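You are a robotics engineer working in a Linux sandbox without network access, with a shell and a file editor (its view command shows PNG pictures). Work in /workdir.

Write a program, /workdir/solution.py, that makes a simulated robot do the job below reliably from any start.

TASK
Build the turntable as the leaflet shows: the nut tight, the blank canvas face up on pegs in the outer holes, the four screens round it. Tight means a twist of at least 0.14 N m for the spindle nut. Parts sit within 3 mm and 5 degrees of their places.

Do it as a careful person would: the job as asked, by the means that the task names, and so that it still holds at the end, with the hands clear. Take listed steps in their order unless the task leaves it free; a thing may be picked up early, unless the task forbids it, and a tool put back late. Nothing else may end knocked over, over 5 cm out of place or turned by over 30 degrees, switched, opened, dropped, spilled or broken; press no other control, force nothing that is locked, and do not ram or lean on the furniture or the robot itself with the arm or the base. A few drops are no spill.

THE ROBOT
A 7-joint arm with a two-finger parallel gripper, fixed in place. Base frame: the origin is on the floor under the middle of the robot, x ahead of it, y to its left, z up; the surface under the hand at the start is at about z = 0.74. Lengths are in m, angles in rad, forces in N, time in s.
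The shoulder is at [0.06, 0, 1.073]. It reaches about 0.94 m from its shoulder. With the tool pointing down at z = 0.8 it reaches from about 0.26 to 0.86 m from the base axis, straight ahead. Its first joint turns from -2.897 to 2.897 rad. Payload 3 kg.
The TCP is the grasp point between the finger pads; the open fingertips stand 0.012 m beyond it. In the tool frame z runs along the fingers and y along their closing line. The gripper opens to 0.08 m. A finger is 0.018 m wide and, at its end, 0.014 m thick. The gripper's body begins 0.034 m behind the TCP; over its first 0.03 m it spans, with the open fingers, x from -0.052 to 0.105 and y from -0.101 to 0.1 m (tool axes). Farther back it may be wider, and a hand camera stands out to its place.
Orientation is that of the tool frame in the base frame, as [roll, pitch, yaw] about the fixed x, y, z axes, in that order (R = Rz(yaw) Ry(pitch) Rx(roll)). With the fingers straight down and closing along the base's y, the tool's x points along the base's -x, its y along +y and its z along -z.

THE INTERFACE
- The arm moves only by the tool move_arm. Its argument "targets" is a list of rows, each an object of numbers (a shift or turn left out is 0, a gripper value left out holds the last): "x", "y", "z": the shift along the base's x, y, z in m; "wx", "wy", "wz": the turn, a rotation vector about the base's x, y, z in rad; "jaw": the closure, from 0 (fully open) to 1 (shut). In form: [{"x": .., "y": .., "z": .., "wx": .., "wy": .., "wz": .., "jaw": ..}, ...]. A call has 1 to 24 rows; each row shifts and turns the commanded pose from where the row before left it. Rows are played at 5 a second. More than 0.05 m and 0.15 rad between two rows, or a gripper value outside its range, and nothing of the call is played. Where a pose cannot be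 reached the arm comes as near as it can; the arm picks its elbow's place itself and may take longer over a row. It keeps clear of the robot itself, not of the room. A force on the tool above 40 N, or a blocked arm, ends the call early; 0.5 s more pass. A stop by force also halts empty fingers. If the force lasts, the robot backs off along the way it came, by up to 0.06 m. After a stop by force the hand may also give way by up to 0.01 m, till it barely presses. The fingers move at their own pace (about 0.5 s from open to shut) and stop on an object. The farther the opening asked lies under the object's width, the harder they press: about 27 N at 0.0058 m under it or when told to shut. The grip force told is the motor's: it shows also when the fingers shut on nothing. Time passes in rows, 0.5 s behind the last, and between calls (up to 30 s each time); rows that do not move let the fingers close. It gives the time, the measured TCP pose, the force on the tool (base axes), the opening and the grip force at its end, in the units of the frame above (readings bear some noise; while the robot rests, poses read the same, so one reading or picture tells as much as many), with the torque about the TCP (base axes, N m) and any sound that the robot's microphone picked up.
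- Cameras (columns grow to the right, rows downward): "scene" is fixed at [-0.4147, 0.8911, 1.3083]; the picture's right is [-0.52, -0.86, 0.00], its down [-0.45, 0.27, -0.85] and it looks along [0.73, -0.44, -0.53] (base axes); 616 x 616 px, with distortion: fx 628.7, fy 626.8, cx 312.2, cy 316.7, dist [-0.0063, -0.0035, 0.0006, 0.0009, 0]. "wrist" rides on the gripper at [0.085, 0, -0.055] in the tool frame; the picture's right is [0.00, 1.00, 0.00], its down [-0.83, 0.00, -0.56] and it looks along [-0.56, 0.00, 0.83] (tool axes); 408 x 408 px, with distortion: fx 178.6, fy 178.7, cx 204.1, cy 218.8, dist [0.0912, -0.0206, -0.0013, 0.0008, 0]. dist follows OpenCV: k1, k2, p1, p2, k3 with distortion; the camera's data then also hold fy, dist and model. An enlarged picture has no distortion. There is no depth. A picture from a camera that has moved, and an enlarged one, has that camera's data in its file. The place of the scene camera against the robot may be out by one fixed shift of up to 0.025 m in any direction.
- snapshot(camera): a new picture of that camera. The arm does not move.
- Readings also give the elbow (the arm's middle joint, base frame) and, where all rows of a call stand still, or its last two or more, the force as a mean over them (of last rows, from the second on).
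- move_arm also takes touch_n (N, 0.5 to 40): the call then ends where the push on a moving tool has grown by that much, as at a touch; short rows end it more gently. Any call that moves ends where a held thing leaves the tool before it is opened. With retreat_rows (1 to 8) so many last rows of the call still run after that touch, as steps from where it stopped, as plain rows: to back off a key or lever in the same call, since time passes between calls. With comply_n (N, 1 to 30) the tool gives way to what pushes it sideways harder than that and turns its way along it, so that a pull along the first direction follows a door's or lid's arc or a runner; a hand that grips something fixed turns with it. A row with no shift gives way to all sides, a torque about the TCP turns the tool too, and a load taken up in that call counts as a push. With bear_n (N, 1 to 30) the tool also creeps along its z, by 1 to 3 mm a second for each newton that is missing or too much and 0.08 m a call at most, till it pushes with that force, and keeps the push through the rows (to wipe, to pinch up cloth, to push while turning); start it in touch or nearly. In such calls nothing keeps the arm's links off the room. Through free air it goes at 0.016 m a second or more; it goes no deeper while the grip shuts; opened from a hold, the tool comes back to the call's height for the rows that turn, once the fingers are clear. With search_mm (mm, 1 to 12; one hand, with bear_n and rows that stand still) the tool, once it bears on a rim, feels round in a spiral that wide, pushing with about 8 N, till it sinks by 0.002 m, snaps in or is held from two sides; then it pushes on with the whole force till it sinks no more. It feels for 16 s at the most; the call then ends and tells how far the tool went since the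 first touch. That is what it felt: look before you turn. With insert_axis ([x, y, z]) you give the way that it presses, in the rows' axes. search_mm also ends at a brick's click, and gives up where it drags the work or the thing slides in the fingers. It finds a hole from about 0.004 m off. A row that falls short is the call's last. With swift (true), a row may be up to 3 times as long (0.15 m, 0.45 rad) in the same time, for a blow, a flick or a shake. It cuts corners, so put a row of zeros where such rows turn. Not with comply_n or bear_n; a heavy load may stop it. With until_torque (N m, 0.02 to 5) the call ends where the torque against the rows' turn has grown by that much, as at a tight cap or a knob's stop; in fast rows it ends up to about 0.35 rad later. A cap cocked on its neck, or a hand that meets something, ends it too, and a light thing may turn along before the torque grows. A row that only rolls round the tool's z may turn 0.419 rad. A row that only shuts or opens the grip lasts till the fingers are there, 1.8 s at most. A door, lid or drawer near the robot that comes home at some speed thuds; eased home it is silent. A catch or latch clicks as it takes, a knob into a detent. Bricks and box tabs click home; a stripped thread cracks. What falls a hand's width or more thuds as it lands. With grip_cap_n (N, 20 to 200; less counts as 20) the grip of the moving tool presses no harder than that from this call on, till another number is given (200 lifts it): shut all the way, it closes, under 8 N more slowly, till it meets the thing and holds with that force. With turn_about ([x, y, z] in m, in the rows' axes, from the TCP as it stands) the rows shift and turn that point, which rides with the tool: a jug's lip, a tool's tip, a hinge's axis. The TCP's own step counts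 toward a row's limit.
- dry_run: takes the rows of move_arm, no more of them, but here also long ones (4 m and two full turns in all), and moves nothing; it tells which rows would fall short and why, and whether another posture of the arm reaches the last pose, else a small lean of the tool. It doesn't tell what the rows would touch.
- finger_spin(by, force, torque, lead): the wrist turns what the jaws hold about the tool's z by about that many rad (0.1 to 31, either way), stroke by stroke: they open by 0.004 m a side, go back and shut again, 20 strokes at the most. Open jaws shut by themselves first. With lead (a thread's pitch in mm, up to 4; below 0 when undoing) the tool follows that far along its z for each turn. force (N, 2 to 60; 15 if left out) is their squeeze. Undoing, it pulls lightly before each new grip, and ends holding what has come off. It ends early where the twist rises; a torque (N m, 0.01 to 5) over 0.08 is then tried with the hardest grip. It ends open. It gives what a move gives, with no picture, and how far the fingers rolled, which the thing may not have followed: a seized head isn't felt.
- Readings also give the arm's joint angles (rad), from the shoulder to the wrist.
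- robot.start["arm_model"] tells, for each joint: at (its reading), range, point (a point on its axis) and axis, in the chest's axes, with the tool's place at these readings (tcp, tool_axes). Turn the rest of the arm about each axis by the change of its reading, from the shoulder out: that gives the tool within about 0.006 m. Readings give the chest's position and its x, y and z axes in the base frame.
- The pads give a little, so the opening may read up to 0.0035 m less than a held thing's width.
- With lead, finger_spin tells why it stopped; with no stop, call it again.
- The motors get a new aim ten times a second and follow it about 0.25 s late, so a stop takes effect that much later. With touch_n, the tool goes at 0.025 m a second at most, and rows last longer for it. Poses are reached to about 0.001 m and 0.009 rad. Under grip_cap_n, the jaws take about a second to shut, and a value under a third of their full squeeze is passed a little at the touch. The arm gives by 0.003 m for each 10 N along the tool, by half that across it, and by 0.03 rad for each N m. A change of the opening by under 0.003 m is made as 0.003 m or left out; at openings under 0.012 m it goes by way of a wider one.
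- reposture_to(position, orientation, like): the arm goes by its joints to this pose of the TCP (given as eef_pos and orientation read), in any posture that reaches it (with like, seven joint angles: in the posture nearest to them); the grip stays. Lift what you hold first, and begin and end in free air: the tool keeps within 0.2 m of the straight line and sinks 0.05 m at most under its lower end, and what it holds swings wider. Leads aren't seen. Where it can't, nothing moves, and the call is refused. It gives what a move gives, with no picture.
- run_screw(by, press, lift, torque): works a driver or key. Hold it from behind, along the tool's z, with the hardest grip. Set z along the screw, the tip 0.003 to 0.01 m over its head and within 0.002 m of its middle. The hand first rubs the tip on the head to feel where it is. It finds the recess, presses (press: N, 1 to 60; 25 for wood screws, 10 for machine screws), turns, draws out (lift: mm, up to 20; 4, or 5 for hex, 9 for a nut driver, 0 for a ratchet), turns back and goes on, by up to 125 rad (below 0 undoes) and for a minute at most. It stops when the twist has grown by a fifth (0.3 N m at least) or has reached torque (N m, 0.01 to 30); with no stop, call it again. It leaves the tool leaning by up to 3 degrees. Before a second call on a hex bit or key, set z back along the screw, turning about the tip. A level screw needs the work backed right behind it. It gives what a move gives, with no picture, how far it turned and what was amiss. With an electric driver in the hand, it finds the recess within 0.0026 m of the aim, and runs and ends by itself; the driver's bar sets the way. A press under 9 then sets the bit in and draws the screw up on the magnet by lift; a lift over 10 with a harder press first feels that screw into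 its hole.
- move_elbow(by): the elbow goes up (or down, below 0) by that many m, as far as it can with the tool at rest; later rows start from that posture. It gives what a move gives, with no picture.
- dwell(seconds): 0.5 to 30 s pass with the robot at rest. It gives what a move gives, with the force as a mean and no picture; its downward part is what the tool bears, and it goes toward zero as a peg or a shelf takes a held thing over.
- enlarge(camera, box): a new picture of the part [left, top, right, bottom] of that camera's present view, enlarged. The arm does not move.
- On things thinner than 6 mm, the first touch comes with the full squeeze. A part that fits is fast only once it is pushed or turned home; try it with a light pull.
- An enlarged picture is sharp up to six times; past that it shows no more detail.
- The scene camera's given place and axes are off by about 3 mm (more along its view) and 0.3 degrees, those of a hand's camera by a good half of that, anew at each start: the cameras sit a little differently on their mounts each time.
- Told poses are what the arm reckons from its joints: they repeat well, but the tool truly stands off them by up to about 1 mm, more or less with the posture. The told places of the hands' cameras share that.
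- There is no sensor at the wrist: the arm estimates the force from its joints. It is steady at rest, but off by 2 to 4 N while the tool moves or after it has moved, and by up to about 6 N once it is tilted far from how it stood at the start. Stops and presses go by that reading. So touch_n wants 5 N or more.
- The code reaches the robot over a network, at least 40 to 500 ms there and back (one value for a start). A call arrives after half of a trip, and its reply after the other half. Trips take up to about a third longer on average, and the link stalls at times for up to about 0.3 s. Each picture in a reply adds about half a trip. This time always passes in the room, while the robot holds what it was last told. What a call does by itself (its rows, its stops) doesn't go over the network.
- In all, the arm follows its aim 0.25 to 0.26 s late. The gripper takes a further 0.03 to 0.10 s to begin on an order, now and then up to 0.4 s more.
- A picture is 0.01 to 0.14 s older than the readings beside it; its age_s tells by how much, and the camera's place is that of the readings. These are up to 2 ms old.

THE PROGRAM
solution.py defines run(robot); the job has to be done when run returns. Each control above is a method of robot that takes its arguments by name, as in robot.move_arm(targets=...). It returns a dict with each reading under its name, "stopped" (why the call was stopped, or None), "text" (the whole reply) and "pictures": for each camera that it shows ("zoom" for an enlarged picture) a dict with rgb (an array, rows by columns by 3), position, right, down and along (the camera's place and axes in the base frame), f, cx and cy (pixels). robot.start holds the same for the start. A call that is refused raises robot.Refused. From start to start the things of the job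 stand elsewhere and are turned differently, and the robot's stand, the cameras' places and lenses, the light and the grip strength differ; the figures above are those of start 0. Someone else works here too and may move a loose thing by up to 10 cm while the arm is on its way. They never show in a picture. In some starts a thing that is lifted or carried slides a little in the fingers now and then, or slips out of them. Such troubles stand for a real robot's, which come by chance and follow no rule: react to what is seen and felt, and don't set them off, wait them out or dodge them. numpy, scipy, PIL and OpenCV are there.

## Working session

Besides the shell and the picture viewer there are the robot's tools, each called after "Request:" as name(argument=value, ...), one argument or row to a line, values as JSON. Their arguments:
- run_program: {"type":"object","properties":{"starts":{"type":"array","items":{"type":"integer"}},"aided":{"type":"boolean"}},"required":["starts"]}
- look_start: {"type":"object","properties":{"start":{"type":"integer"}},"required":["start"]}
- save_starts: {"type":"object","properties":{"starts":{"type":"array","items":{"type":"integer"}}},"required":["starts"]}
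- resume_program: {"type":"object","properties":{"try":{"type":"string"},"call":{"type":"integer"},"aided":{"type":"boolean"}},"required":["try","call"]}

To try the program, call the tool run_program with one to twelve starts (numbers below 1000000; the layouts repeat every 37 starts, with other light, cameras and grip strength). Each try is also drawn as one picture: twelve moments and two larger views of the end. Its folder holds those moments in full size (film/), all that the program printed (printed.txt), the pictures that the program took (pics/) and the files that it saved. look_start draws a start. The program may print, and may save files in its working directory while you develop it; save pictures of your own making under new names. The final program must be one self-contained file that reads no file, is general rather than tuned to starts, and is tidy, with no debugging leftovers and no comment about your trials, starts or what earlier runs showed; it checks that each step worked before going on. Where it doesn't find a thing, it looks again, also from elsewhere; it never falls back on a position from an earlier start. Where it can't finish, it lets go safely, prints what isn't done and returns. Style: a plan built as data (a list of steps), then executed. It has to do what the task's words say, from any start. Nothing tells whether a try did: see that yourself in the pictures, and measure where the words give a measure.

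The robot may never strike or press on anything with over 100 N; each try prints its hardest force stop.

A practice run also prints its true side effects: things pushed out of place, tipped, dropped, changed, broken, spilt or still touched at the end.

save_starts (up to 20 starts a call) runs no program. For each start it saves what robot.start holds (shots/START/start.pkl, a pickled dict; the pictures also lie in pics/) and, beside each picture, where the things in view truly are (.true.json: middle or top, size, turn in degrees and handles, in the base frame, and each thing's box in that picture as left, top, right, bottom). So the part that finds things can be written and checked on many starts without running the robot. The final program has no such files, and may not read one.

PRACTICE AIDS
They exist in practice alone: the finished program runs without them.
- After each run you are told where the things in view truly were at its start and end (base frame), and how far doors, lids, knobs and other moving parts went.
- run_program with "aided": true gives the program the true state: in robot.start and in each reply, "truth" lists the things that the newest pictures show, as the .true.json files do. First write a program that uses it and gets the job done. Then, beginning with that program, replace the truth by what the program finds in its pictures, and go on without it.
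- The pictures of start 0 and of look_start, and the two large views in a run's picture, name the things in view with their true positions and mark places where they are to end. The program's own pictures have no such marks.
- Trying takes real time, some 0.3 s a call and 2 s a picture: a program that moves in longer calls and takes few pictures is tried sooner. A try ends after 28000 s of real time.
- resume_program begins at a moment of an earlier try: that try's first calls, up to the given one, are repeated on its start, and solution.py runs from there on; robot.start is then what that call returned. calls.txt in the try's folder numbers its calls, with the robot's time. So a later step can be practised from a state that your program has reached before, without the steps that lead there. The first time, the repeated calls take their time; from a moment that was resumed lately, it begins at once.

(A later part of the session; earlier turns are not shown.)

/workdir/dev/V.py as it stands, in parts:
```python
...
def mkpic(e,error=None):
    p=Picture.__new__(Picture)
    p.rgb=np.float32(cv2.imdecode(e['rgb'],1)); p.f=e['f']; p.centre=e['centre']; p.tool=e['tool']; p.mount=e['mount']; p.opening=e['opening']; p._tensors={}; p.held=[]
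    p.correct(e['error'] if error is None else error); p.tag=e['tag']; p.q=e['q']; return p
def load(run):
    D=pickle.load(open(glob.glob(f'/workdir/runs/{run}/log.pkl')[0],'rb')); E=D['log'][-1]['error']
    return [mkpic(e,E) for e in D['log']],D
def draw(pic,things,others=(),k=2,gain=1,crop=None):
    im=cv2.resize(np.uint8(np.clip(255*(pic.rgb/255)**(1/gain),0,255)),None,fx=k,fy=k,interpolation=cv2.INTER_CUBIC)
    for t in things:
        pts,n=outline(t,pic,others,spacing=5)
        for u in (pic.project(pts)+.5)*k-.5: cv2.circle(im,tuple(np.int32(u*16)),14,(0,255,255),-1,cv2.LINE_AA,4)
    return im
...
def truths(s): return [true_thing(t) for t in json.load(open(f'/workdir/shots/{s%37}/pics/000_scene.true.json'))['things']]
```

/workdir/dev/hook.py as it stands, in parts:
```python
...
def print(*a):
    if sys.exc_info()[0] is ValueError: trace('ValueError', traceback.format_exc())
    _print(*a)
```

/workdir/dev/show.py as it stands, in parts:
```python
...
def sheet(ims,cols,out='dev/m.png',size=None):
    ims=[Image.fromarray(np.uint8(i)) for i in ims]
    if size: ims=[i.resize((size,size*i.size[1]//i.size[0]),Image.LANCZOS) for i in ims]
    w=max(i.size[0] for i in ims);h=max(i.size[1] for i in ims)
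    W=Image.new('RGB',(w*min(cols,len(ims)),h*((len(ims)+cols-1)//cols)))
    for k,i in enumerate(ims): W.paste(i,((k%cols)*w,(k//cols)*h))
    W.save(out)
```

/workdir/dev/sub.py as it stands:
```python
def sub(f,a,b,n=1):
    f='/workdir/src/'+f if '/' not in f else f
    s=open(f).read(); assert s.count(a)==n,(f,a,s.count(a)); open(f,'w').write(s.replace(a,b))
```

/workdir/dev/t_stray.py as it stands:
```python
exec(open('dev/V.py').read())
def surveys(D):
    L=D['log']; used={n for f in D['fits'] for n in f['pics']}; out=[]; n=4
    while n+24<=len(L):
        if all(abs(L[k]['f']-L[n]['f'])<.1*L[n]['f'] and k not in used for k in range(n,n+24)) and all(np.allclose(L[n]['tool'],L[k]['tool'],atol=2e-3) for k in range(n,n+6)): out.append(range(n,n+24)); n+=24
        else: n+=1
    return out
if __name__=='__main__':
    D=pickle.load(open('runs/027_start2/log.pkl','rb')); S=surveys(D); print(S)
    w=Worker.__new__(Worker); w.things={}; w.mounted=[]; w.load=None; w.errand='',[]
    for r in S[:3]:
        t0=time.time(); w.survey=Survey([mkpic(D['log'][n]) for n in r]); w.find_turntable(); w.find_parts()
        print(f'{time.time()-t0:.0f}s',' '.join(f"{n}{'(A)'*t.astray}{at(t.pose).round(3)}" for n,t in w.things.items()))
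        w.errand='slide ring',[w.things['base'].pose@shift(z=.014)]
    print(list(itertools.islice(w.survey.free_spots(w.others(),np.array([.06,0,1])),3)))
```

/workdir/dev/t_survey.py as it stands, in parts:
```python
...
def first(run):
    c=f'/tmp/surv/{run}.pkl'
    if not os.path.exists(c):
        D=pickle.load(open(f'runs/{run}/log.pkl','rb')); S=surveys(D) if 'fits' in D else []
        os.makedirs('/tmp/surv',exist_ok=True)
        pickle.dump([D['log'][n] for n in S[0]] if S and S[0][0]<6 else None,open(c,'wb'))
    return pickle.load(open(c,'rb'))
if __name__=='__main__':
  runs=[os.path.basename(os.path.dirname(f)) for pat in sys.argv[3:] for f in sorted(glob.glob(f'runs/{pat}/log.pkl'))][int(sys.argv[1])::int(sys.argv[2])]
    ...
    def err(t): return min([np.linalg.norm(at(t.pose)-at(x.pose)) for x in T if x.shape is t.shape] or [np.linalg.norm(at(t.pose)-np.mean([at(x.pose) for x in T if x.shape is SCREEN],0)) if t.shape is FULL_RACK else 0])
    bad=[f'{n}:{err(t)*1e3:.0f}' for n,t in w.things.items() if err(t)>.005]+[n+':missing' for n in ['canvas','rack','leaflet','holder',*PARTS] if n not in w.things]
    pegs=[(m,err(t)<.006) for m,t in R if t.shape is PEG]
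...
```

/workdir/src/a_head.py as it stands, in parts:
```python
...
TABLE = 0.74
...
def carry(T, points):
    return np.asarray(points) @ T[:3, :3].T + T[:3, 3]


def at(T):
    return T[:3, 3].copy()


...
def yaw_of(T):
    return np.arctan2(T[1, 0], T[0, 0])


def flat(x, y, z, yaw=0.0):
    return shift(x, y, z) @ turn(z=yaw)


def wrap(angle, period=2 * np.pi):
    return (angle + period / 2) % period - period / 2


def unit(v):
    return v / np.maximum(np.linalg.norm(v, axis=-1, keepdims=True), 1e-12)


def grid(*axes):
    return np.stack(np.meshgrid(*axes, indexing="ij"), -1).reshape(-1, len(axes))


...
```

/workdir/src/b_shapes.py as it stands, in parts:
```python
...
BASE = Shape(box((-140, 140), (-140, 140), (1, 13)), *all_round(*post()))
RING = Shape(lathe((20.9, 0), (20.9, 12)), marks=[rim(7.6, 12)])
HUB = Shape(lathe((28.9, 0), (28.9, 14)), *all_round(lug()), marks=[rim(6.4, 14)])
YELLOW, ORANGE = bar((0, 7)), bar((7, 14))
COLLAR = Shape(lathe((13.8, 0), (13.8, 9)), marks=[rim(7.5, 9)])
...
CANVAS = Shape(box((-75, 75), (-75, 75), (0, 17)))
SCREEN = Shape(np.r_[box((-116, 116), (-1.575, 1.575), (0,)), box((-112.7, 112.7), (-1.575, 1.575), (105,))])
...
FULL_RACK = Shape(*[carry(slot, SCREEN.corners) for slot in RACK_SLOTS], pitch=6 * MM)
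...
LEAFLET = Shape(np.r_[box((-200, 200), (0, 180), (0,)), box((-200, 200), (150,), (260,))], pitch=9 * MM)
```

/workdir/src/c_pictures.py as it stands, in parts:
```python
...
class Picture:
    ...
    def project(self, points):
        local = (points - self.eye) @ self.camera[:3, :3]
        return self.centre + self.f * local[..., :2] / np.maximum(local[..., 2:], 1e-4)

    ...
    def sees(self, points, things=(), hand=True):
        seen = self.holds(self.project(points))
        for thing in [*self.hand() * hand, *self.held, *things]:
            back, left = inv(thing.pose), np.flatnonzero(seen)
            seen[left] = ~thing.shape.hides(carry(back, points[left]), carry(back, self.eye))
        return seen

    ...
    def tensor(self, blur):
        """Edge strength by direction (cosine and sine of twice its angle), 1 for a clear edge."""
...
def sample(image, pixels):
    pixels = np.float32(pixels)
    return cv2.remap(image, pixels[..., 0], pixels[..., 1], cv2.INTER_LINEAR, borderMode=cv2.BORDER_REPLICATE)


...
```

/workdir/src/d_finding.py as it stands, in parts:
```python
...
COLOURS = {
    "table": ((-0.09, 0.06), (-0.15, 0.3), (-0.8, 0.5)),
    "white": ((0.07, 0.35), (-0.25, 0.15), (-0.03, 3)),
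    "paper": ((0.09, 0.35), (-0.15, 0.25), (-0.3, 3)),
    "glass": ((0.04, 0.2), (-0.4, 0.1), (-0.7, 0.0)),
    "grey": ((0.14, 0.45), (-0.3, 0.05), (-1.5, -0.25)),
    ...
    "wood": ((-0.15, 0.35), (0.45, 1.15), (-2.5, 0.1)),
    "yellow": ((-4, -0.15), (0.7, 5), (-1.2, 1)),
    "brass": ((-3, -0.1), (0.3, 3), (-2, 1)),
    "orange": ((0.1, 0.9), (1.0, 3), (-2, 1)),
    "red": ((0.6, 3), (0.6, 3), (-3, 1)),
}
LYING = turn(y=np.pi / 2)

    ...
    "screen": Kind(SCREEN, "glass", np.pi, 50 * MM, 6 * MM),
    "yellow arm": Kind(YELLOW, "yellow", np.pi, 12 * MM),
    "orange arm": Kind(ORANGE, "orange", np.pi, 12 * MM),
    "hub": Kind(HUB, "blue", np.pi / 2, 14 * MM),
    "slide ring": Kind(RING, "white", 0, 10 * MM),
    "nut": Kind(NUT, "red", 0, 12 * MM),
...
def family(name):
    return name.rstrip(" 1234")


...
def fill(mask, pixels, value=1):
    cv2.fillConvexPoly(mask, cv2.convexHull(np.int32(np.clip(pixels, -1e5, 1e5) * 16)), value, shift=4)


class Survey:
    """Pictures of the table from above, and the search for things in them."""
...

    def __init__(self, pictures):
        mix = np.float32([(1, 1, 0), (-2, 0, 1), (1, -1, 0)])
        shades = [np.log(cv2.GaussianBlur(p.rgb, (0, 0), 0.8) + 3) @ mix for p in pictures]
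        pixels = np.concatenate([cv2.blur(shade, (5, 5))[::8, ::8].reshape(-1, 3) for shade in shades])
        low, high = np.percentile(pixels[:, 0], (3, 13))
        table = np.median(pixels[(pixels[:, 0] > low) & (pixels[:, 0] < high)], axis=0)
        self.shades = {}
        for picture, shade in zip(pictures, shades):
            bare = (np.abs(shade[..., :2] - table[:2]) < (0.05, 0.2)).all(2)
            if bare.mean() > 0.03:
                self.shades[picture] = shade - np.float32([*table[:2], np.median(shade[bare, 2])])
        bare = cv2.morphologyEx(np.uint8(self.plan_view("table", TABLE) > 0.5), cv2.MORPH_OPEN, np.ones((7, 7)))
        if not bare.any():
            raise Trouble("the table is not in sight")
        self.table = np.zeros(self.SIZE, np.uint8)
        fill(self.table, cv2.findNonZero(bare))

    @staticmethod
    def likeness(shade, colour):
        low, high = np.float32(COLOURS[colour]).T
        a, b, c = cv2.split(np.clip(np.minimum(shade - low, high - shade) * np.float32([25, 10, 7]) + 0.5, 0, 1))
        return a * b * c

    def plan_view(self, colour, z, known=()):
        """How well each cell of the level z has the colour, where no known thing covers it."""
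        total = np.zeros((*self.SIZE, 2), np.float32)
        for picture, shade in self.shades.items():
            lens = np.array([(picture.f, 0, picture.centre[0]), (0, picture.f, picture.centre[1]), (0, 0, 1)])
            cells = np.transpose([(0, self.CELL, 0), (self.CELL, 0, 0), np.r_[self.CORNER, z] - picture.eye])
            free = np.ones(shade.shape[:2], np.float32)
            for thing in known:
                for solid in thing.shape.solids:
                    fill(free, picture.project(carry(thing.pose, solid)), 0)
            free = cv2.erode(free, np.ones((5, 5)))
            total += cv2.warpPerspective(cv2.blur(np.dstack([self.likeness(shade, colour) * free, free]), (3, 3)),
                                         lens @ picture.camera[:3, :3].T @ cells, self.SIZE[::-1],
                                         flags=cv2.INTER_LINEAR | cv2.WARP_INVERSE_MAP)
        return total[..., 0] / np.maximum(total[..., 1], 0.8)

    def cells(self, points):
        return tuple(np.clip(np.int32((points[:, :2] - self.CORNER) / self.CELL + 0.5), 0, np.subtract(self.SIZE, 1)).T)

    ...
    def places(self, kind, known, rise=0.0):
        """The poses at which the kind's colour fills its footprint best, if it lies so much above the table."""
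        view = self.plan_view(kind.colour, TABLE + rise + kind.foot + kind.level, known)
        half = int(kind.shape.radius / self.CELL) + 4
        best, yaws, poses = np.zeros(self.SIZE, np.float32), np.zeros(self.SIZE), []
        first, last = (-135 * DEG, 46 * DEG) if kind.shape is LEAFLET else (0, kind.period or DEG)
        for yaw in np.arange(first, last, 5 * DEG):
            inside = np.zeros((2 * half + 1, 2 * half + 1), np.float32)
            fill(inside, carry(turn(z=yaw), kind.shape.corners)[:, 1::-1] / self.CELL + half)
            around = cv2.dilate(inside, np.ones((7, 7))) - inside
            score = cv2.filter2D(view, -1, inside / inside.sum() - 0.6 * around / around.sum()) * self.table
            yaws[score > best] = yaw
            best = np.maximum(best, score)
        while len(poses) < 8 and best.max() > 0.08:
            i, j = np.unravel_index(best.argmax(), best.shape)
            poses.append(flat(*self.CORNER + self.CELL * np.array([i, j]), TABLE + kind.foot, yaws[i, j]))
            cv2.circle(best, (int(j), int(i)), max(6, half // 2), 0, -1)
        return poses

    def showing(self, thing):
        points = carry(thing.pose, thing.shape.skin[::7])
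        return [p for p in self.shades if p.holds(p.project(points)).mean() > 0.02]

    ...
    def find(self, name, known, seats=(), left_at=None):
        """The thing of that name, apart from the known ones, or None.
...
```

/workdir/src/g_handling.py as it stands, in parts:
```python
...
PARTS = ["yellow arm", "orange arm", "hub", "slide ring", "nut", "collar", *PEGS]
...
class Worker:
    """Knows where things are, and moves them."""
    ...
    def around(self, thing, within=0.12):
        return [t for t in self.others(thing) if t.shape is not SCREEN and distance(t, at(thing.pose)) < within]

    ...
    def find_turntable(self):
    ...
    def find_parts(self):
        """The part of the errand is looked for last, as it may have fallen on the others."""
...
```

View /workdir/dev/m.png

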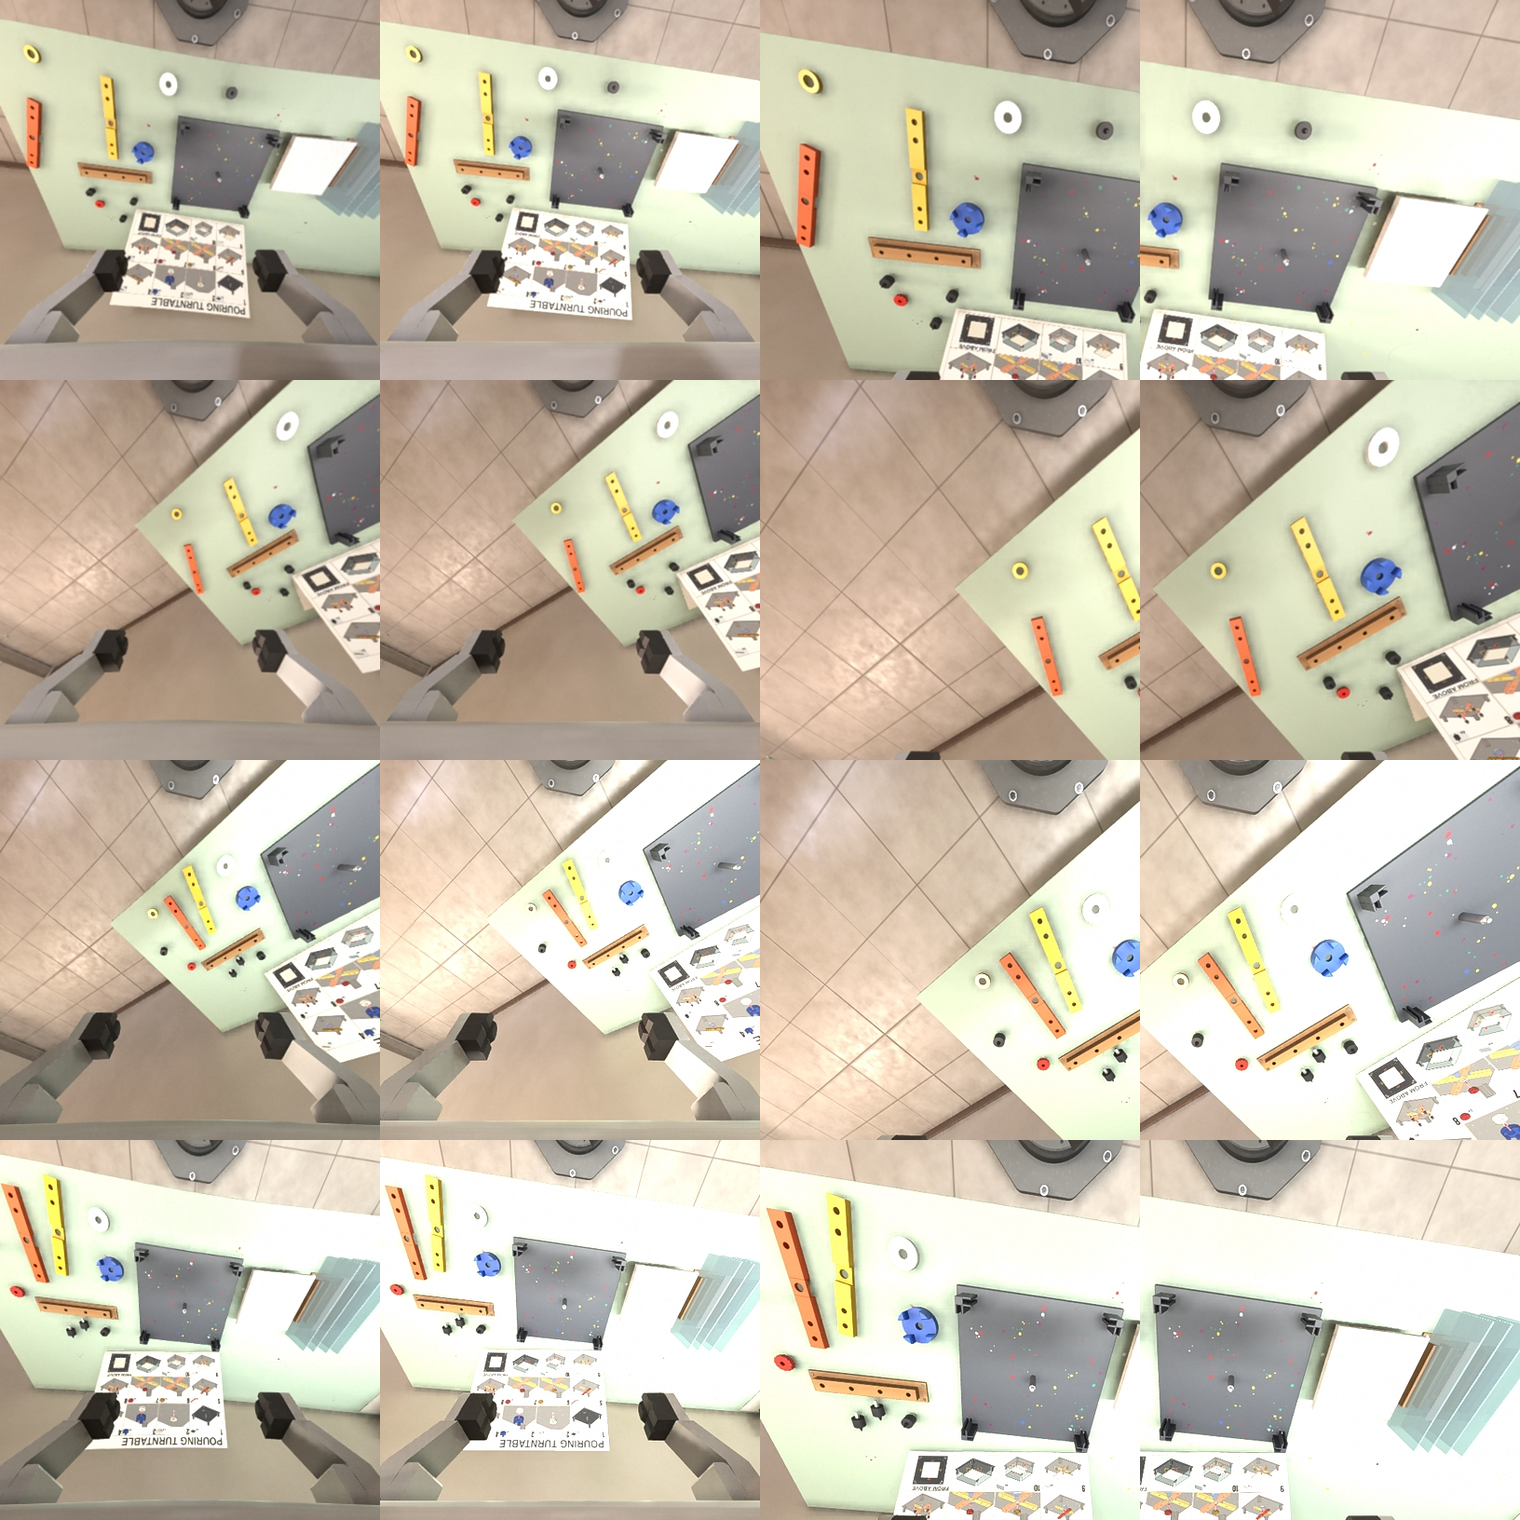

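```bash
cd /workdir; cat > dev/t_expo.py <<'E'
# usage: t_expo.py k n [cases]: surveys of the extreme starts, also with extra gain (start:half:gain)
exec(open('dev/t_survey.py').read().split("if __name__==")[0])
def pics(case):
    s,h,g=case.split(':')
    if '_' in s: E=first(s); s=s.split('start')[1]
    else:
        c=f'/tmp/surv/x{s}_{h}.pkl'
        if not os.path.exists(c):
            D=pickle.load(open(f'runs/042_start{s}/log.pkl','rb')); pickle.dump([D['log'][n] for t,w in D['views'][4*int(h):4*int(h)+4] for n in t],open(c,'wb'))
        E=pickle.load(open(c,'rb'))
    P=[mkpic(e) for e in E]
    for p in P: p.rgb=np.minimum(p.rgb*np.float32(g),255)
    return P,truths(int(s))
def error_of(t,T): return min([np.linalg.norm(at(t.pose)-at(x.pose)) for x in T if x.shape is t.shape] or [np.linalg.norm(at(t.pose)-np.mean([at(x.pose) for x in T if x.shape is SCREEN],0)) if t.shape is FULL_RACK else 0])
CASES='106:0:1 106:1:1 036_start106:0:1 106:0:1.08 10:0:1 10:1:1.25 238:0:1 238:1:1.25 9:0:1 9:1:1.25 213:0:1 213:1:1.3 292:0:1 292:1:1.3 216:0:1 222:0:1 242:0:1 233:0:1'.split()
if __name__=='__main__':
  orig=Survey.settle; R=[]
  def settle(self,guesses,known):
    r=orig(self,guesses,known); R.append(r); return r
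  Survey.settle=settle
  for case in (sys.argv[3:] or CASES)[int(sys.argv[1])::int(sys.argv[2])]:
    R.clear(); t0=time.time(); P,T=pics(case)
    w=Worker.__new__(Worker); w.things={}; w.mounted=[]; w.load=None; w.errand='',[]; w.left_at=np.zeros(3)
    try: w.survey=Survey(P); w.find_turntable(); w.find_parts()
    except Trouble as e: print(case,e); continue
    err=lambda t:error_of(t,T)
    bad=[f'{n}:{err(t)*1e3:.0f}' for n,t in w.things.items() if err(t)>.006]+[n+':missing' for n in ['canvas','rack','leaflet','holder',*PARTS] if n not in w.things]
    o=[]
    for n in ('base','canvas','rack','slide ring','collar','orange arm','yellow arm','peg'):
        c=[(m,err(t)) for m,t in R if family(t.name)==n]
        o.append(f"{n[:4]} {max([m for m,e in c if e<.008] or [0]):.2f}/{max([m for m,e in c if e>.04] or [0]):.2f}".replace('0.','.'))
    L=w.things.get('leaflet'); b=(carry(inv(L.pose),at(w.things['base'].pose))[:2]*1e3).round() if L else ''
    print(f"{case[-10:]:10s} {time.time()-t0:2.0f}s",*o,'leaf',b,f'tab {w.survey.table.sum()*9e-6:.2f}',*bad,flush=True)
E
cat > dev/two.sh <<'E'
f=$1; shift
OMP_NUM_THREADS=1 python $f 0 2 "$@" > /tmp/o0.txt 2>&1 & OMP_NUM_THREADS=1 python $f 1 2 "$@" > /tmp/o1.txt 2>&1; wait; cat /tmp/o0.txt /tmp/o1.txt
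E
sh dev/two.sh dev/t_expo.py
```

```text
106:0:1    21s base .42/.12 canv .48/.17 rack .00/.12 slid .00/.14 coll .54/.09 oran .38/.18 yell .49/.24 peg .48/.08 leaf [ -71. -191.] tab 0.89 rack:missing slide ring:missing
art106:0:1 24s base .37/.06 canv .45/.15 rack .00/.16 slid .00/.12 coll .58/.21 oran .38/.18 yell .51/.25 peg .48/.16 leaf  tab 0.88 rack:missing leaflet:missing slide ring:missing
10:0:1     18s base .51/.13 canv .57/.19 rack .39/.17 slid .61/.14 coll .76/.00 oran .54/.22 yell .51/.20 peg .59/.11 leaf [ -55. -204.] tab 0.81
238:0:1    18s base .45/.11 canv .55/.19 rack .47/.19 slid .61/.14 coll .58/.00 oran .39/.18 yell .51/.22 peg .59/.10 leaf [ 186. -221.] tab 0.85
9:0:1      19s base .51/.13 canv .56/.25 rack .00/.02 slid .64/.11 coll .59/.05 oran .50/.23 yell .48/.20 peg .61/.14 leaf [ -49. -223.] tab 0.91 rack:missing
213:0:1    16s base .34/.14 canv .47/.17 rack .36/.18 slid .51/.18 coll .48/.05 oran .33/.16 yell .49/.20 peg .47/.07 leaf [ -24. -293.] tab 0.76
292:0:1    19s base .53/.13 canv .58/.22 rack .42/.08 slid .66/.21 coll .70/.00 oran .49/.24 yell .55/.26 peg .62/.26 leaf [ -78. -254.] tab 0.81
216:0:1    15s base .43/.12 canv .54/.21 rack .32/.16 slid .67/.17 coll .52/.06 oran .00/.11 yell .58/.20 peg .55/.13 leaf [ 120. -197.] tab 0.83 orange arm:missing
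242:0:1    16s base .52/.16 canv .61/.26 rack .40/.20 slid .62/.21 coll .71/.00 oran .47/.24 yell .59/.26 peg .61/.13 leaf [ 111. -270.] tab 0.82
106:1:1 the base is not found
106:0:1.08 the base is not found
10:1:1.25  21s base .44/.12 canv .46/.17 rack .00/.09 slid .45/.10 coll .63/.00 oran .34/.12 yell .53/.22 peg .53/.18 leaf [ -54. -204.] tab 0.99 rack:missing
238:1:1.25 19s base .45/.12 canv .55/.25 rack .39/.13 slid .50/.15 coll .63/.11 oran .37/.17 yell .41/.16 peg .51/.13 leaf  tab 0.80 leaflet:missing
9:1:1.25   20s base .50/.15 canv .55/.22 rack .42/.05 slid .51/.12 coll .00/.15 oran .00/.00 yell .45/.16 peg .59/.12 leaf  tab 0.82 leaflet:missing orange arm:missing collar:missing
213:1:1.3  16s base .37/.09 canv .42/.15 rack .33/.13 slid .00/.15 coll .53/.15 oran .00/.00 yell .36/.17 peg .48/.15 leaf  tab 0.66 leaflet:missing orange arm:missing slide ring:missing
292:1:1.3  22s base .49/.13 canv .54/.26 rack .27/.09 slid .00/.15 coll .76/.00 oran .39/.17 yell .51/.23 peg .57/.16 leaf [ -87. -252.] tab 1.27 slide ring:missing
222:0:1    20s base .48/.16 canv .57/.21 rack .42/.24 slid .69/.09 coll .78/.00 oran .62/.32 yell .68/.27 peg .60/.10 leaf [ 111. -209.] tab 0.82
233:0:1    17s base .49/.12 canv .54/.20 rack .34/.14 slid .64/.18 coll .79/.00 oran .56/.28 yell .56/.24 peg .61/.09 leaf [  32. -260.] tab 0.76
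```

```bash
cd /workdir; cat > /tmp/t_col.py <<'E'
exec(open('dev/t_expo.py').read().split("if __name__==")[0]+"if __name__==\")[0])\n"+open('dev/t_expo.py').read().split("if __name__==")[1].split('\n',1)[1])
mix = np.float32([(1, 1, 0), (-2, 0, 1), (1, -1, 0)])
for case in sys.argv[1:]:
    P,T=pics(case); S=[np.log(cv2.GaussianBlur(p.rgb,(0,0),1.5)+3)@mix for p in P]
    px=np.concatenate([s[::8,::8].reshape(-1,3) for s in S]); low,high=np.percentile(px[:,0],(3,13)); print(case,'ref',np.median(px[(px[:,0]>low)&(px[:,0]<high)],0).round(2))
    def vals(pts,things): return np.concatenate([np.c_[sample(s,p.project(pts)[None])[0],sample(p.rgb,p.project(pts)[None])[0].max(1)][p.sees(pts,things)] for p,s in zip(P,S)])
    base=T[0].pose; c=[t for t in T if t.shape is CANVAS][0].pose; d=unit(at(c)-at(base))*(1,1,0)
    ring=[t for t in T if t.shape is HUB][0].pose
    pts=carry(ring,grid(*[np.linspace(-.08,.08,60)]*2,0)); v=vals(pts,T); v=v[np.abs(v[:,1]-np.median(v[:,1]))<.3]
    print('  table',*[f'{lo}:{np.median(v[m,:2],0).round(2)}' for lo in (100,140,180,200,220,230,240,250) for m in [(v[:,3]>=lo)&(v[:,3]<lo+10+30*(lo<180))] if m.sum()>20])
    o=[]
    for t in T:
        if t.shape in (BASE,RING,CANVAS,SCREEN,ORANGE,YELLOW,COLLAR):
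            v=vals(carry(t.pose,t.shape.skin[::3]),[t]); o.append(f'{t.name[-6:]} {np.median(v[:,:3],0).round(2)}')
    print('  ',*o)
    print('   hist',np.histogram(px[np.exp(px[:,2])<240,0],np.arange(-.4,.2,.03))[0]*1000//len(px))
E
OMP_NUM_THREADS=1 python /tmp/t_col.py 106:0:1 10:0:1 9:0:1 216:0:1 213:0:1 036_start102:0:1 036_start93:0:1
```

```text
106:0:1 ref [-0.15  0.09  5.48]
  table 100:[-0.11  0.04] 140:[-0.08  0.02] 180:[-0.2   0.04] 200:[-0.2   0.04] 220:[-0.2   0.05] 230:[-0.19  0.05] 240:[-0.19  0.05] 250:[-0.  0.]
   e base [-0.   -0.02  4.98] e ring [-0.    0.    5.55] ow arm [-0.65  0.71  5.5 ] ge arm [-0.05  0.86  5.11] collar [-0.23  0.31  5.34] canvas [-0.    0.    5.55] screen [-0.16 -0.11  5.3 ] screen [-0.13 -0.08  5.26] screen [-0.13 -0.05  5.25] screen [-0.14 -0.03  5.27]
   hist [  0   0   0   0   0   3  17  11  11  14  34  31 198 185  51  29   2   0   1   0]
10:0:1 ref [-0.18  0.13  5.44]
  table 100:[-0.17  0.24] 140:[-0.17  0.13] 180:[-0.16  0.12] 200:[-0.17  0.12] 220:[-0.17  0.11] 230:[-0.17  0.1 ] 240:[-0.17  0.1 ] 250:[-0.09  0.09]
   e base [0.04 0.02 4.58] e ring [-0.02  0.02  5.49] ow arm [-0.55  0.68  5.34] ge arm [0.15 1.08 4.86] collar [-0.43  0.59  5.15] canvas [-0.01  0.01  5.55] screen [-0.11 -0.08  5.11] screen [-0.09 -0.06  5.04] screen [-0.09 -0.05  5.06] screen [-0.1  -0.03  5.08]
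   hist [  0   0   0   0   0   0   5 155  22  10  11  18  24 325 191  68   3   2   2   1]
9:0:1 ref [-0.22  0.17  5.34]
  table 100:[-0.17  0.07] 140:[-0.2   0.16] 180:[-0.2   0.17] 200:[-0.21  0.18] 220:[-0.21  0.16] 230:[-0.2   0.16] 240:[-0.2   0.16] 250:[-0.21  0.16]
   e base [-0.01  0.08  4.61] e ring [-0.04  0.06  5.5 ] ow arm [-0.9   1.43  5.15] ge arm [0.19 1.07 4.84] collar [-0.36  0.47  5.33] canvas [-0.07  0.09  5.53] screen [-0.16  0.02  5.08] screen [-0.12  0.05  4.98] screen [-0.13  0.07  4.98] screen [-0.14  0.08  5.02]
   hist [  0   0   0   1   3  72 191  21  12  27  43  50 339 120   7   1   1   0   1   2]
216:0:1 ref [-0.2  -0.    5.22]
  table 100:[-0.19 -0.  ] 140:[-0.19  0.01] 180:[-0.19  0.01]
   e base [ 0.01 -0.07  4.25] e ring [-0.06  0.03  5.31] ow arm [-0.83  1.28  5.  ] ge arm [0.18 1.45 4.31] collar [-0.49  0.82  4.75] canvas [-0.02  0.03  5.43] screen [-0.17 -0.16  4.78] screen [-0.13 -0.12  4.66] screen [-0.11 -0.09  4.63] screen [-0.15 -0.06  4.75]
   hist [  0   0   0   0   0   6 118  92  18  30  46  36  51 239 256  75  11   1   0   0]
213:0:1 ref [-0.22  0.27  5.34]
  table 100:[-0.14  0.14] 140:[-0.2   0.25] 180:[-0.21  0.27] 200:[-0.22  0.28] 220:[-0.22  0.29] 230:[-0.21  0.29]
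   e base [-0.01  0.18  4.54] e ring [-0.07  0.15  5.39] ow arm [-0.62  1.    5.18] ge arm [0.16 1.05 4.84] collar [-0.46  0.66  5.03] canvas [-0.09  0.12  5.54] screen [-0.17  0.08  5.  ] screen [-0.14  0.1   4.91] screen [-0.15  0.13  4.91] screen [-0.15  0.14  4.92]
   hist [  0   0   0   0   2  79 138  18  11  31  50 182 289 135  27   2   1   1   1   2]
036_start102:0:1 ref [-0.2   0.27  5.41]
  table 140:[-0.12  0.16] 180:[-0.13  0.25] 200:[-0.18  0.26] 220:[-0.2   0.29] 230:[-0.19  0.28] 240:[-0.19  0.28] 250:[-0.21  0.25]
   e base [0.01 0.21 4.71] e ring [-0.05  0.15  5.44] ow arm [-0.41  0.64  5.35] ge arm [0.05 0.76 5.06] collar [-0.46  0.71  5.17] canvas [-0.08  0.17  5.5 ] screen [-0.16  0.08  4.89] screen [-0.14  0.11  4.75] screen [-0.14  0.13  4.74] screen [-0.14  0.15  4.76]
   hist [  0   0   0   0   1   4  69  36  16  40  37  51 261 211 101   8   0   0   0   1]
036_start93:0:1 ref [-0.26 -0.09  5.19]
  table 100:[-0.26 -0.12] 140:[-0.25 -0.12] 180:[-0.24 -0.12] 200:[-0.24 -0.12]
   e base [-0.05 -0.21  4.41] e ring [-0.12 -0.08  5.34] ow arm [-0.68  0.92  5.11] ge arm [0.25 0.99 4.63] collar [-0.55  0.65  4.82] canvas [-0.06 -0.06  5.54] screen [-0.21 -0.29  5.06] screen [-0.19 -0.27  4.98] screen [-0.19 -0.25  4.98] screen [-0.19 -0.22  4.99]
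   hist [  0   0   0  22 146 132  10   9  13  65 214 214 117   3   1   1   0   0   1   2]
```

```bash
cd /workdir; PYTHONPATH=dev python - <<'E'
from sub import sub
s=open('src/d_finding.py').read()
a=s.index("    def __init__(self, pictures):\n        mix"); b=s.index("    def cells(self, points)")
new='''    def __init__(self, pictures):
        """Where a picture is burnt out, it may show the table or something white."""
        mix = np.float32([(1, 1, 0), (-2, 0, 1), (1, -1, 0)])
        shades = [np.log(cv2.GaussianBlur(p.rgb, (0, 0), 0.8) + 3) @ mix for p in pictures]
        pixels = np.concatenate([cv2.blur(shade, (5, 5))[::8, ::8].reshape(-1, 3) for shade in shades])
        pixels = pixels[(pixels[:, 2] < BURNT) & (np.abs(pixels[:, 1] - np.median(pixels[:, 1])) < 0.25)]
        table = np.median(pixels[np.abs(pixels[:, 0] - np.percentile(pixels[:, 0], 1)) < 0.045], axis=0)
        self.shades = {}
        for picture, shade in zip(pictures, shades):
            bare = (np.abs(shade[..., :2] - table[:2]) < (0.05, 0.2)).all(2) | (shade[..., 2] > BURNT)
            if bare.mean() > 0.03:
                self.shades[picture] = shade - np.float32([*table[:2], np.median(shade[bare, 2])])
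        green = self.plan_view(lambda picture: self.likeness(self.shades[picture], "table"), TABLE)
        self.table = self.hull(green)
        self.searched = self.hull(green + self.plan_view(lambda picture: np.log(picture.rgb[..., 1] + 3) > BURNT, TABLE))

    def hull(self, view):
        """The convex area that takes in all wide patches of a plan view."""
        patches = cv2.morphologyEx(np.uint8(view > 0.5), cv2.MORPH_OPEN, np.ones((7, 7)))
        if patches.any():
            fill(patches, cv2.findNonZero(patches))
        return patches

    @staticmethod
    def likeness(shade, colour):
        low, high = np.float32(COLOURS[colour]).T
        a, b, c = cv2.split(np.clip(np.minimum(shade - low, high - shade) * np.float32([25, 10, 7]) + 0.5, 0, 1))
        return a * b * c

    def plan_view(self, layer, z, known=()):
        """The mean of a layer of each picture over the cells of the level z, where no known thing covers them."""
        total = np.zeros((*self.SIZE, 2), np.float32)
        for picture in self.shades:
            lens = np.array([(picture.f, 0, picture.centre[0]), (0, picture.f, picture.centre[1]), (0, 0, 1)])
            cells = np.transpose([(0, self.CELL, 0), (self.CELL, 0, 0), np.r_[self.CORNER, z] - picture.eye])
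            free = np.ones(picture.rgb.shape[:2], np.float32)
            for thing in known:
                for solid in thing.shape.solids:
                    fill(free, picture.project(carry(thing.pose, solid)), 0)
            free = cv2.erode(free, np.ones((5, 5)))
            total += cv2.warpPerspective(cv2.blur(np.dstack([layer(picture) * free, free]), (3, 3)),
                                         lens @ picture.camera[:3, :3].T @ cells, self.SIZE[::-1],
                                         flags=cv2.INTER_LINEAR | cv2.WARP_INVERSE_MAP)
        return total[..., 0] / np.maximum(total[..., 1], 0.8)

'''
open('src/d_finding.py','w').write(s[:a]+new+s[b:])
sub('d_finding.py','''        view = self.plan_view(kind.colour, TABLE + rise + kind.foot + kind.level, known)
''','''        view = self.plan_view(lambda picture: self.likeness(self.shades[picture], kind.colour),
                              TABLE + rise + kind.foot + kind.level, known)
''')
sub('d_finding.py','around / around.sum()) * self.table','around / around.sum()) * self.searched')
sub('d_finding.py','LYING = turn','BURNT = np.log(253)\nLYING = turn')
sub('d_finding.py','"yellow": ((-4, -0.15), (0.7, 5)','"yellow": ((-4, -0.15), (0.4, 5)')
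sub('d_finding.py','"orange": ((0.1, 0.9), (1.0, 3)','"orange": ((0.1, 0.9), (0.6, 3)')
E
sh dev/two.sh dev/t_expo.py
```

```text
106:0:1    23s base .49/.14 canv .42/.12 rack .43/.17 slid .00/.12 coll .63/.17 oran .54/.29 yell .57/.28 peg .53/.19 leaf  tab 0.49 leaflet:missing slide ring:missing
art106:0:1 22s base .47/.14 canv .41/.09 rack .42/.17 slid .00/.12 coll .67/.21 oran .57/.29 yell .61/.29 peg .53/.27 leaf  tab 0.47 leaflet:missing slide ring:missing
10:0:1     19s base .51/.13 canv .57/.21 rack .39/.21 slid .58/.14 coll .76/.00 oran .64/.26 yell .66/.28 peg .59/.11 leaf [ -55. -204.] tab 0.81
238:0:1    20s base .45/.11 canv .55/.19 rack .44/.21 slid .61/.18 coll .59/.00 oran .52/.25 yell .56/.25 peg .57/.11 leaf [ 189. -221.] tab 0.85
9:0:1      19s base .50/.13 canv .56/.25 rack .00/.17 slid .64/.11 coll .60/.06 oran .67/.34 yell .49/.20 peg .60/.19 leaf [ -49. -223.] tab 0.91 rack:30
213:0:1    17s base .34/.14 canv .47/.17 rack .34/.16 slid .52/.18 coll .49/.05 oran .49/.24 yell .55/.22 peg .46/.07 leaf [ -24. -293.] tab 0.76
292:0:1    19s base .53/.13 canv .58/.22 rack .42/.18 slid .66/.17 coll .70/.00 oran .70/.36 yell .67/.32 peg .61/.26 leaf [ -78. -254.] tab 0.81
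216:0:1    15s base .43/.12 canv .54/.21 rack .31/.15 slid .67/.17 coll .53/.06 oran .00/.11 yell .61/.21 peg .54/.13 leaf [ 120. -197.] tab 0.83 orange arm:9
242:0:1    16s base .51/.16 canv .61/.26 rack .39/.04 slid .62/.21 coll .71/.00 oran .59/.30 yell .71/.30 peg .60/.09 leaf [ 111. -270.] tab 0.82
106:1:1    20s base .45/.13 canv .38/.13 rack .37/.12 slid .00/.11 coll .61/.16 oran .56/.27 yell .59/.24 peg .51/.19 leaf  tab 0.37 leaflet:missing slide ring:missing
106:0:1.08 21s base .49/.13 canv .39/.15 rack .42/.16 slid .00/.07 coll .63/.15 oran .49/.26 yell .57/.27 peg .53/.25 leaf  tab 0.35 leaflet:missing slide ring:missing
10:1:1.25  20s base .50/.12 canv .46/.16 rack .45/.19 slid .00/.12 coll .66/.17 oran .44/.17 yell .62/.25 peg .56/.20 leaf  tab 0.33 leaflet:missing slide ring:missing
238:1:1.25 19s base .44/.12 canv .52/.23 rack .43/.12 slid .50/.16 coll .62/.11 oran .56/.26 yell .56/.25 peg .51/.14 leaf  tab 0.79 leaflet:missing
9:1:1.25   20s base .50/.15 canv .50/.18 rack .47/.12 slid .00/.11 coll .00/.12 oran .62/.28 yell .48/.18 peg .60/.12 leaf [ 12. 747.] tab 0.80 slide ring:missing collar:missing
213:1:1.3  17s base .38/.09 canv .00/.11 rack .34/.14 slid .00/.07 coll .52/.15 oran .51/.24 yell .42/.20 peg .49/.15 leaf  tab 0.59 canvas:missing leaflet:missing slide ring:missing
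292:1:1.3  19s base .51/.13 canv .54/.26 rack .41/.22 slid .00/.15 coll .74/.00 oran .63/.31 yell .64/.28 peg .60/.23 leaf [ -87. -252.] tab 0.49 slide ring:missing
222:0:1    19s base .48/.16 canv .57/.21 rack .39/.06 slid .69/.09 coll .79/.00 oran .69/.34 yell .73/.30 peg .60/.10 leaf [ 111. -209.] tab 0.82
233:0:1    17s base .49/.12 canv .54/.21 rack .33/.14 slid .65/.18 coll .80/.00 oran .70/.37 yell .58/.24 peg .59/.09 leaf [  32. -260.] tab 0.76
```

```bash
cd /workdir; PYTHONPATH=dev python - <<'E'
from sub import sub
sub('d_finding.py','''        """The poses at which the kind's colour fills its footprint best, if it lies so much above the table."""
        view = self.plan_view(lambda picture: self.likeness(self.shades[picture], kind.colour),
                              TABLE + rise + kind.foot + kind.level, known)
''','''        """The poses at which the kind's colour fills its footprint best, if it lies so much above the table."""
        def signs(picture):
            edges = cv2.magnitude(*cv2.split(picture.tensor(1.0))) if kind.colour in PALE else 0
            return self.likeness(self.shades[picture], kind.colour) + LAM * edges

        view = self.plan_view(signs, TABLE + rise + kind.foot + kind.level, known)
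''')
sub('d_finding.py','BURNT = np','import os; LAM = float(os.environ.get("LAM", 2))\nPALE = ("white", "paper", "brass")\nBURNT = np')
E
python - <<'E'
s=open('dev/t_expo.py').read()
s=s.replace("for n in ('base','canvas','rack','slide ring','collar','orange arm','yellow arm','peg'):","for n in ('canvas','rack','slide ring','collar','leaflet'):")
s=s.replace("""if e>.04] or [0]):.2f}".replace""","""if e>.04] or [0]):.2f}#{([k for k,(m,e) in enumerate(c) if e<.008] or '-')[0]}".replace""")
s=s.replace("def error_of(t,T): return","""LEAF={}
def error_of(t,T):
  if t.shape is LEAFLET:
    c=[x for x in T if x.shape is CANVAS][0]; r=np.mean([at(x.pose) for x in T if x.shape is SCREEN],0); d=at(c.pose)-r; F=flat(*at(c.pose),np.arctan2(d[1],d[0]))
    LEAF['o']=o=carry(inv(F),at(t.pose))[:2]; return np.linalg.norm(o-(.284,.25))/5+abs(wrap(yaw_of(t.pose)-yaw_of(F)))/20
  return""")
s=s.replace("b=(carry(inv(L.pose),at(w.things['base'].pose))[:2]*1e3).round() if L else ''","b=(err(L)*0+LEAF['o']*1e3).round() if L else ''")
open('dev/t_expo.py','w').write(s)
E
sh dev/two.sh dev/t_expo.py
```

```text
106:0:1    23s canv .00/.20#- rack .43/.12#2 slid .00/.24#- coll .00/.17#- leaf .00/.18#- leaf [-173. -459.] tab 0.49 canvas:402 leaflet:248 slide ring:235 collar:726
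art106:0:1 22s canv .00/.12#- rack .42/.17#3 slid .00/.26#- coll .00/.12#- leaf .00/.16#- leaf  tab 0.47 slide ring:235 canvas:missing leaflet:missing collar:missing
10:0:1     20s canv .00/.13#- rack .39/.21#0 slid .00/.15#- coll .76/.00#0 leaf .24/.14#0 leaf [299. 261.] tab 0.81 leaflet:7 canvas:missing slide ring:missing
238:0:1    20s canv .55/.18#0 rack .44/.21#0 slid .61/.14#1 coll .59/.00#0 leaf .00/.24#- leaf [117. 245.] tab 0.85 leaflet:41
9:0:1      20s canv .56/.14#3 rack .00/.17#- slid .64/.13#2 coll .60/.00#1 leaf .00/.12#- leaf [270. 269.] tab 0.91 leaflet:10 rack:30
213:0:1    18s canv .47/.16#6 rack .34/.16#0 slid .52/.00#0 coll .49/.02#0 leaf .22/.11#0 leaf [259. 256.] tab 0.76
292:0:1    20s canv .58/.15#0 rack .42/.18#0 slid .65/.06#6 coll .70/.00#0 leaf .27/.14#0 leaf [310. 254.] tab 0.81
216:0:1    16s canv .54/.14#0 rack .31/.15#0 slid .67/.03#1 coll .53/.02#0 leaf .00/.11#- leaf [157. 187.] tab 0.83 leaflet:30 orange arm:9
242:0:1    17s canv .61/.22#0 rack .39/.09#0 slid .62/.20#6 coll .71/.00#0 leaf .00/.14#- leaf [107. 250.] tab 0.82 leaflet:37
106:1:1    20s canv .00/.11#- rack .37/.12#0 slid .00/.11#- coll .61/.14#0 leaf .00/.11#- leaf  tab 0.37 canvas:missing leaflet:missing slide ring:missing
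106:0:1.08 21s canv .00/.09#- rack .40/.16#1 slid .00/.24#- coll .00/.13#- leaf .00/.13#- leaf  tab 0.35 slide ring:236 canvas:missing leaflet:missing collar:missing
10:1:1.25  20s canv .00/.08#- rack .45/.25#0 slid .00/.31#- coll .00/.16#- leaf .00/.04#- leaf  tab 0.33 slide ring:294 canvas:missing leaflet:missing collar:missing
238:1:1.25 20s canv .00/.11#- rack .40/.12#0 slid .00/.11#- coll .62/.14#1 leaf .00/.16#- leaf  tab 0.79 canvas:missing leaflet:missing slide ring:missing
9:1:1.25   21s canv .00/.12#- rack .47/.12#0 slid .00/.08#- coll .00/.16#- leaf .00/.13#- leaf  tab 0.80 canvas:missing leaflet:missing slide ring:missing collar:missing
213:1:1.3  17s canv .00/.09#- rack .34/.14#0 slid .00/.13#- coll .52/.16#0 leaf .00/.09#- leaf  tab 0.59 canvas:missing leaflet:missing slide ring:missing
292:1:1.3  20s canv .00/.13#- rack .41/.22#0 slid .00/.26#- coll .00/.00#- leaf .25/.06#0 leaf [294. 254.] tab 0.49 slide ring:172 canvas:missing collar:missing
222:0:1    20s canv .57/.21#0 rack .39/.06#0 slid .69/.04#2 coll .79/.00#0 leaf .00/.14#- leaf [157. 262.] tab 0.82 leaflet:34
233:0:1    18s canv .00/.14#- rack .33/.14#0 slid .00/.11#- coll .80/.04#0 leaf .00/.13#- leaf [238. 257.] tab 0.76 canvas:32 leaflet:16 slide ring:missing
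```

```bash
cd /workdir; PYTHONPATH=dev python - <<'E'
from sub import sub
sub('d_finding.py','''        def signs(picture):
            edges = cv2.magnitude(*cv2.split(picture.tensor(1.0))) if kind.colour in PALE else 0
            return self.likeness(self.shades[picture], kind.colour) + LAM * edges

        view = self.plan_view(signs, TABLE + rise + kind.foot + kind.level, known)
''','''        view = self.plan_view(lambda picture: self.likeness(self.shades[picture], kind.colour),
                              TABLE + rise + kind.foot + kind.level, known)
''')
sub('d_finding.py','import os; LAM = float(os.environ.get("LAM", 2))\nPALE = ("white", "paper", "brass")\n','')
E
cat > dev/X.py <<'E'
_s=open('dev/t_expo.py').read(); exec(_s[:_s.rindex("if __name__==")])
E
cat > /tmp/t_leaf.py <<'E'
exec(open('dev/X.py').read())
P,T=pics('10:0:1'); s=Survey(P); L=s.find('leaflet',[t for t in T if t.shape in (BASE,CANVAS)])
ims=[draw(p,[L]) for p in s.showing(L)]
sheet(ims,4,size=450)
E
OMP_NUM_THREADS=1 python /tmp/t_leaf.py; ls /tmp/surv | tr '\n' ' '
```

```text
016_start1.pkl 016_start18.pkl 016_start2.pkl 016_start22.pkl 016_start25.pkl 016_start27.pkl 016_start29.pkl 016_start3.pkl 016_start31.pkl 016_start32.pkl 016_start4.pkl 016_start7.pkl 026_start17.pkl 026_start8.pkl 027_start0.pkl 027_start10.pkl 027_start11.pkl 027_start2.pkl 027_start5.pkl 028_start11.pkl 028_start18.pkl 028_start30.pkl 028_start31.pkl 029_start56.pkl 029_start61.pkl 029_start62.pkl 032_start43.pkl 032_start51.pkl 032_start63.pkl 032_start64.pkl 032_start65.pkl 032_start66.pkl 032_start70.pkl 032_start71.pkl 032_start72.pkl 032_start73.pkl 032_start74.pkl 032_start75.pkl 033_start76.pkl 033_start77.pkl 033_start78.pkl 033_start79.pkl 033_start80.pkl 033_start81.pkl 033_start82.pkl 033_start83.pkl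 033_start84.pkl 033_start85.pkl 033_start86.pkl 033_start87.pkl 036_start102.pkl 036_start106.pkl 036_start93.pkl x106_0.pkl x106_1.pkl x10_0.pkl x10_1.pkl x213_0.pkl x213_1.pkl x216_0.pkl x222_0.pkl x233_0.pkl x238_0.pkl x238_1.pkl x242_0.pkl x292_0.pkl x292_1.pkl x9_0.pkl x9_1.pkl 
```

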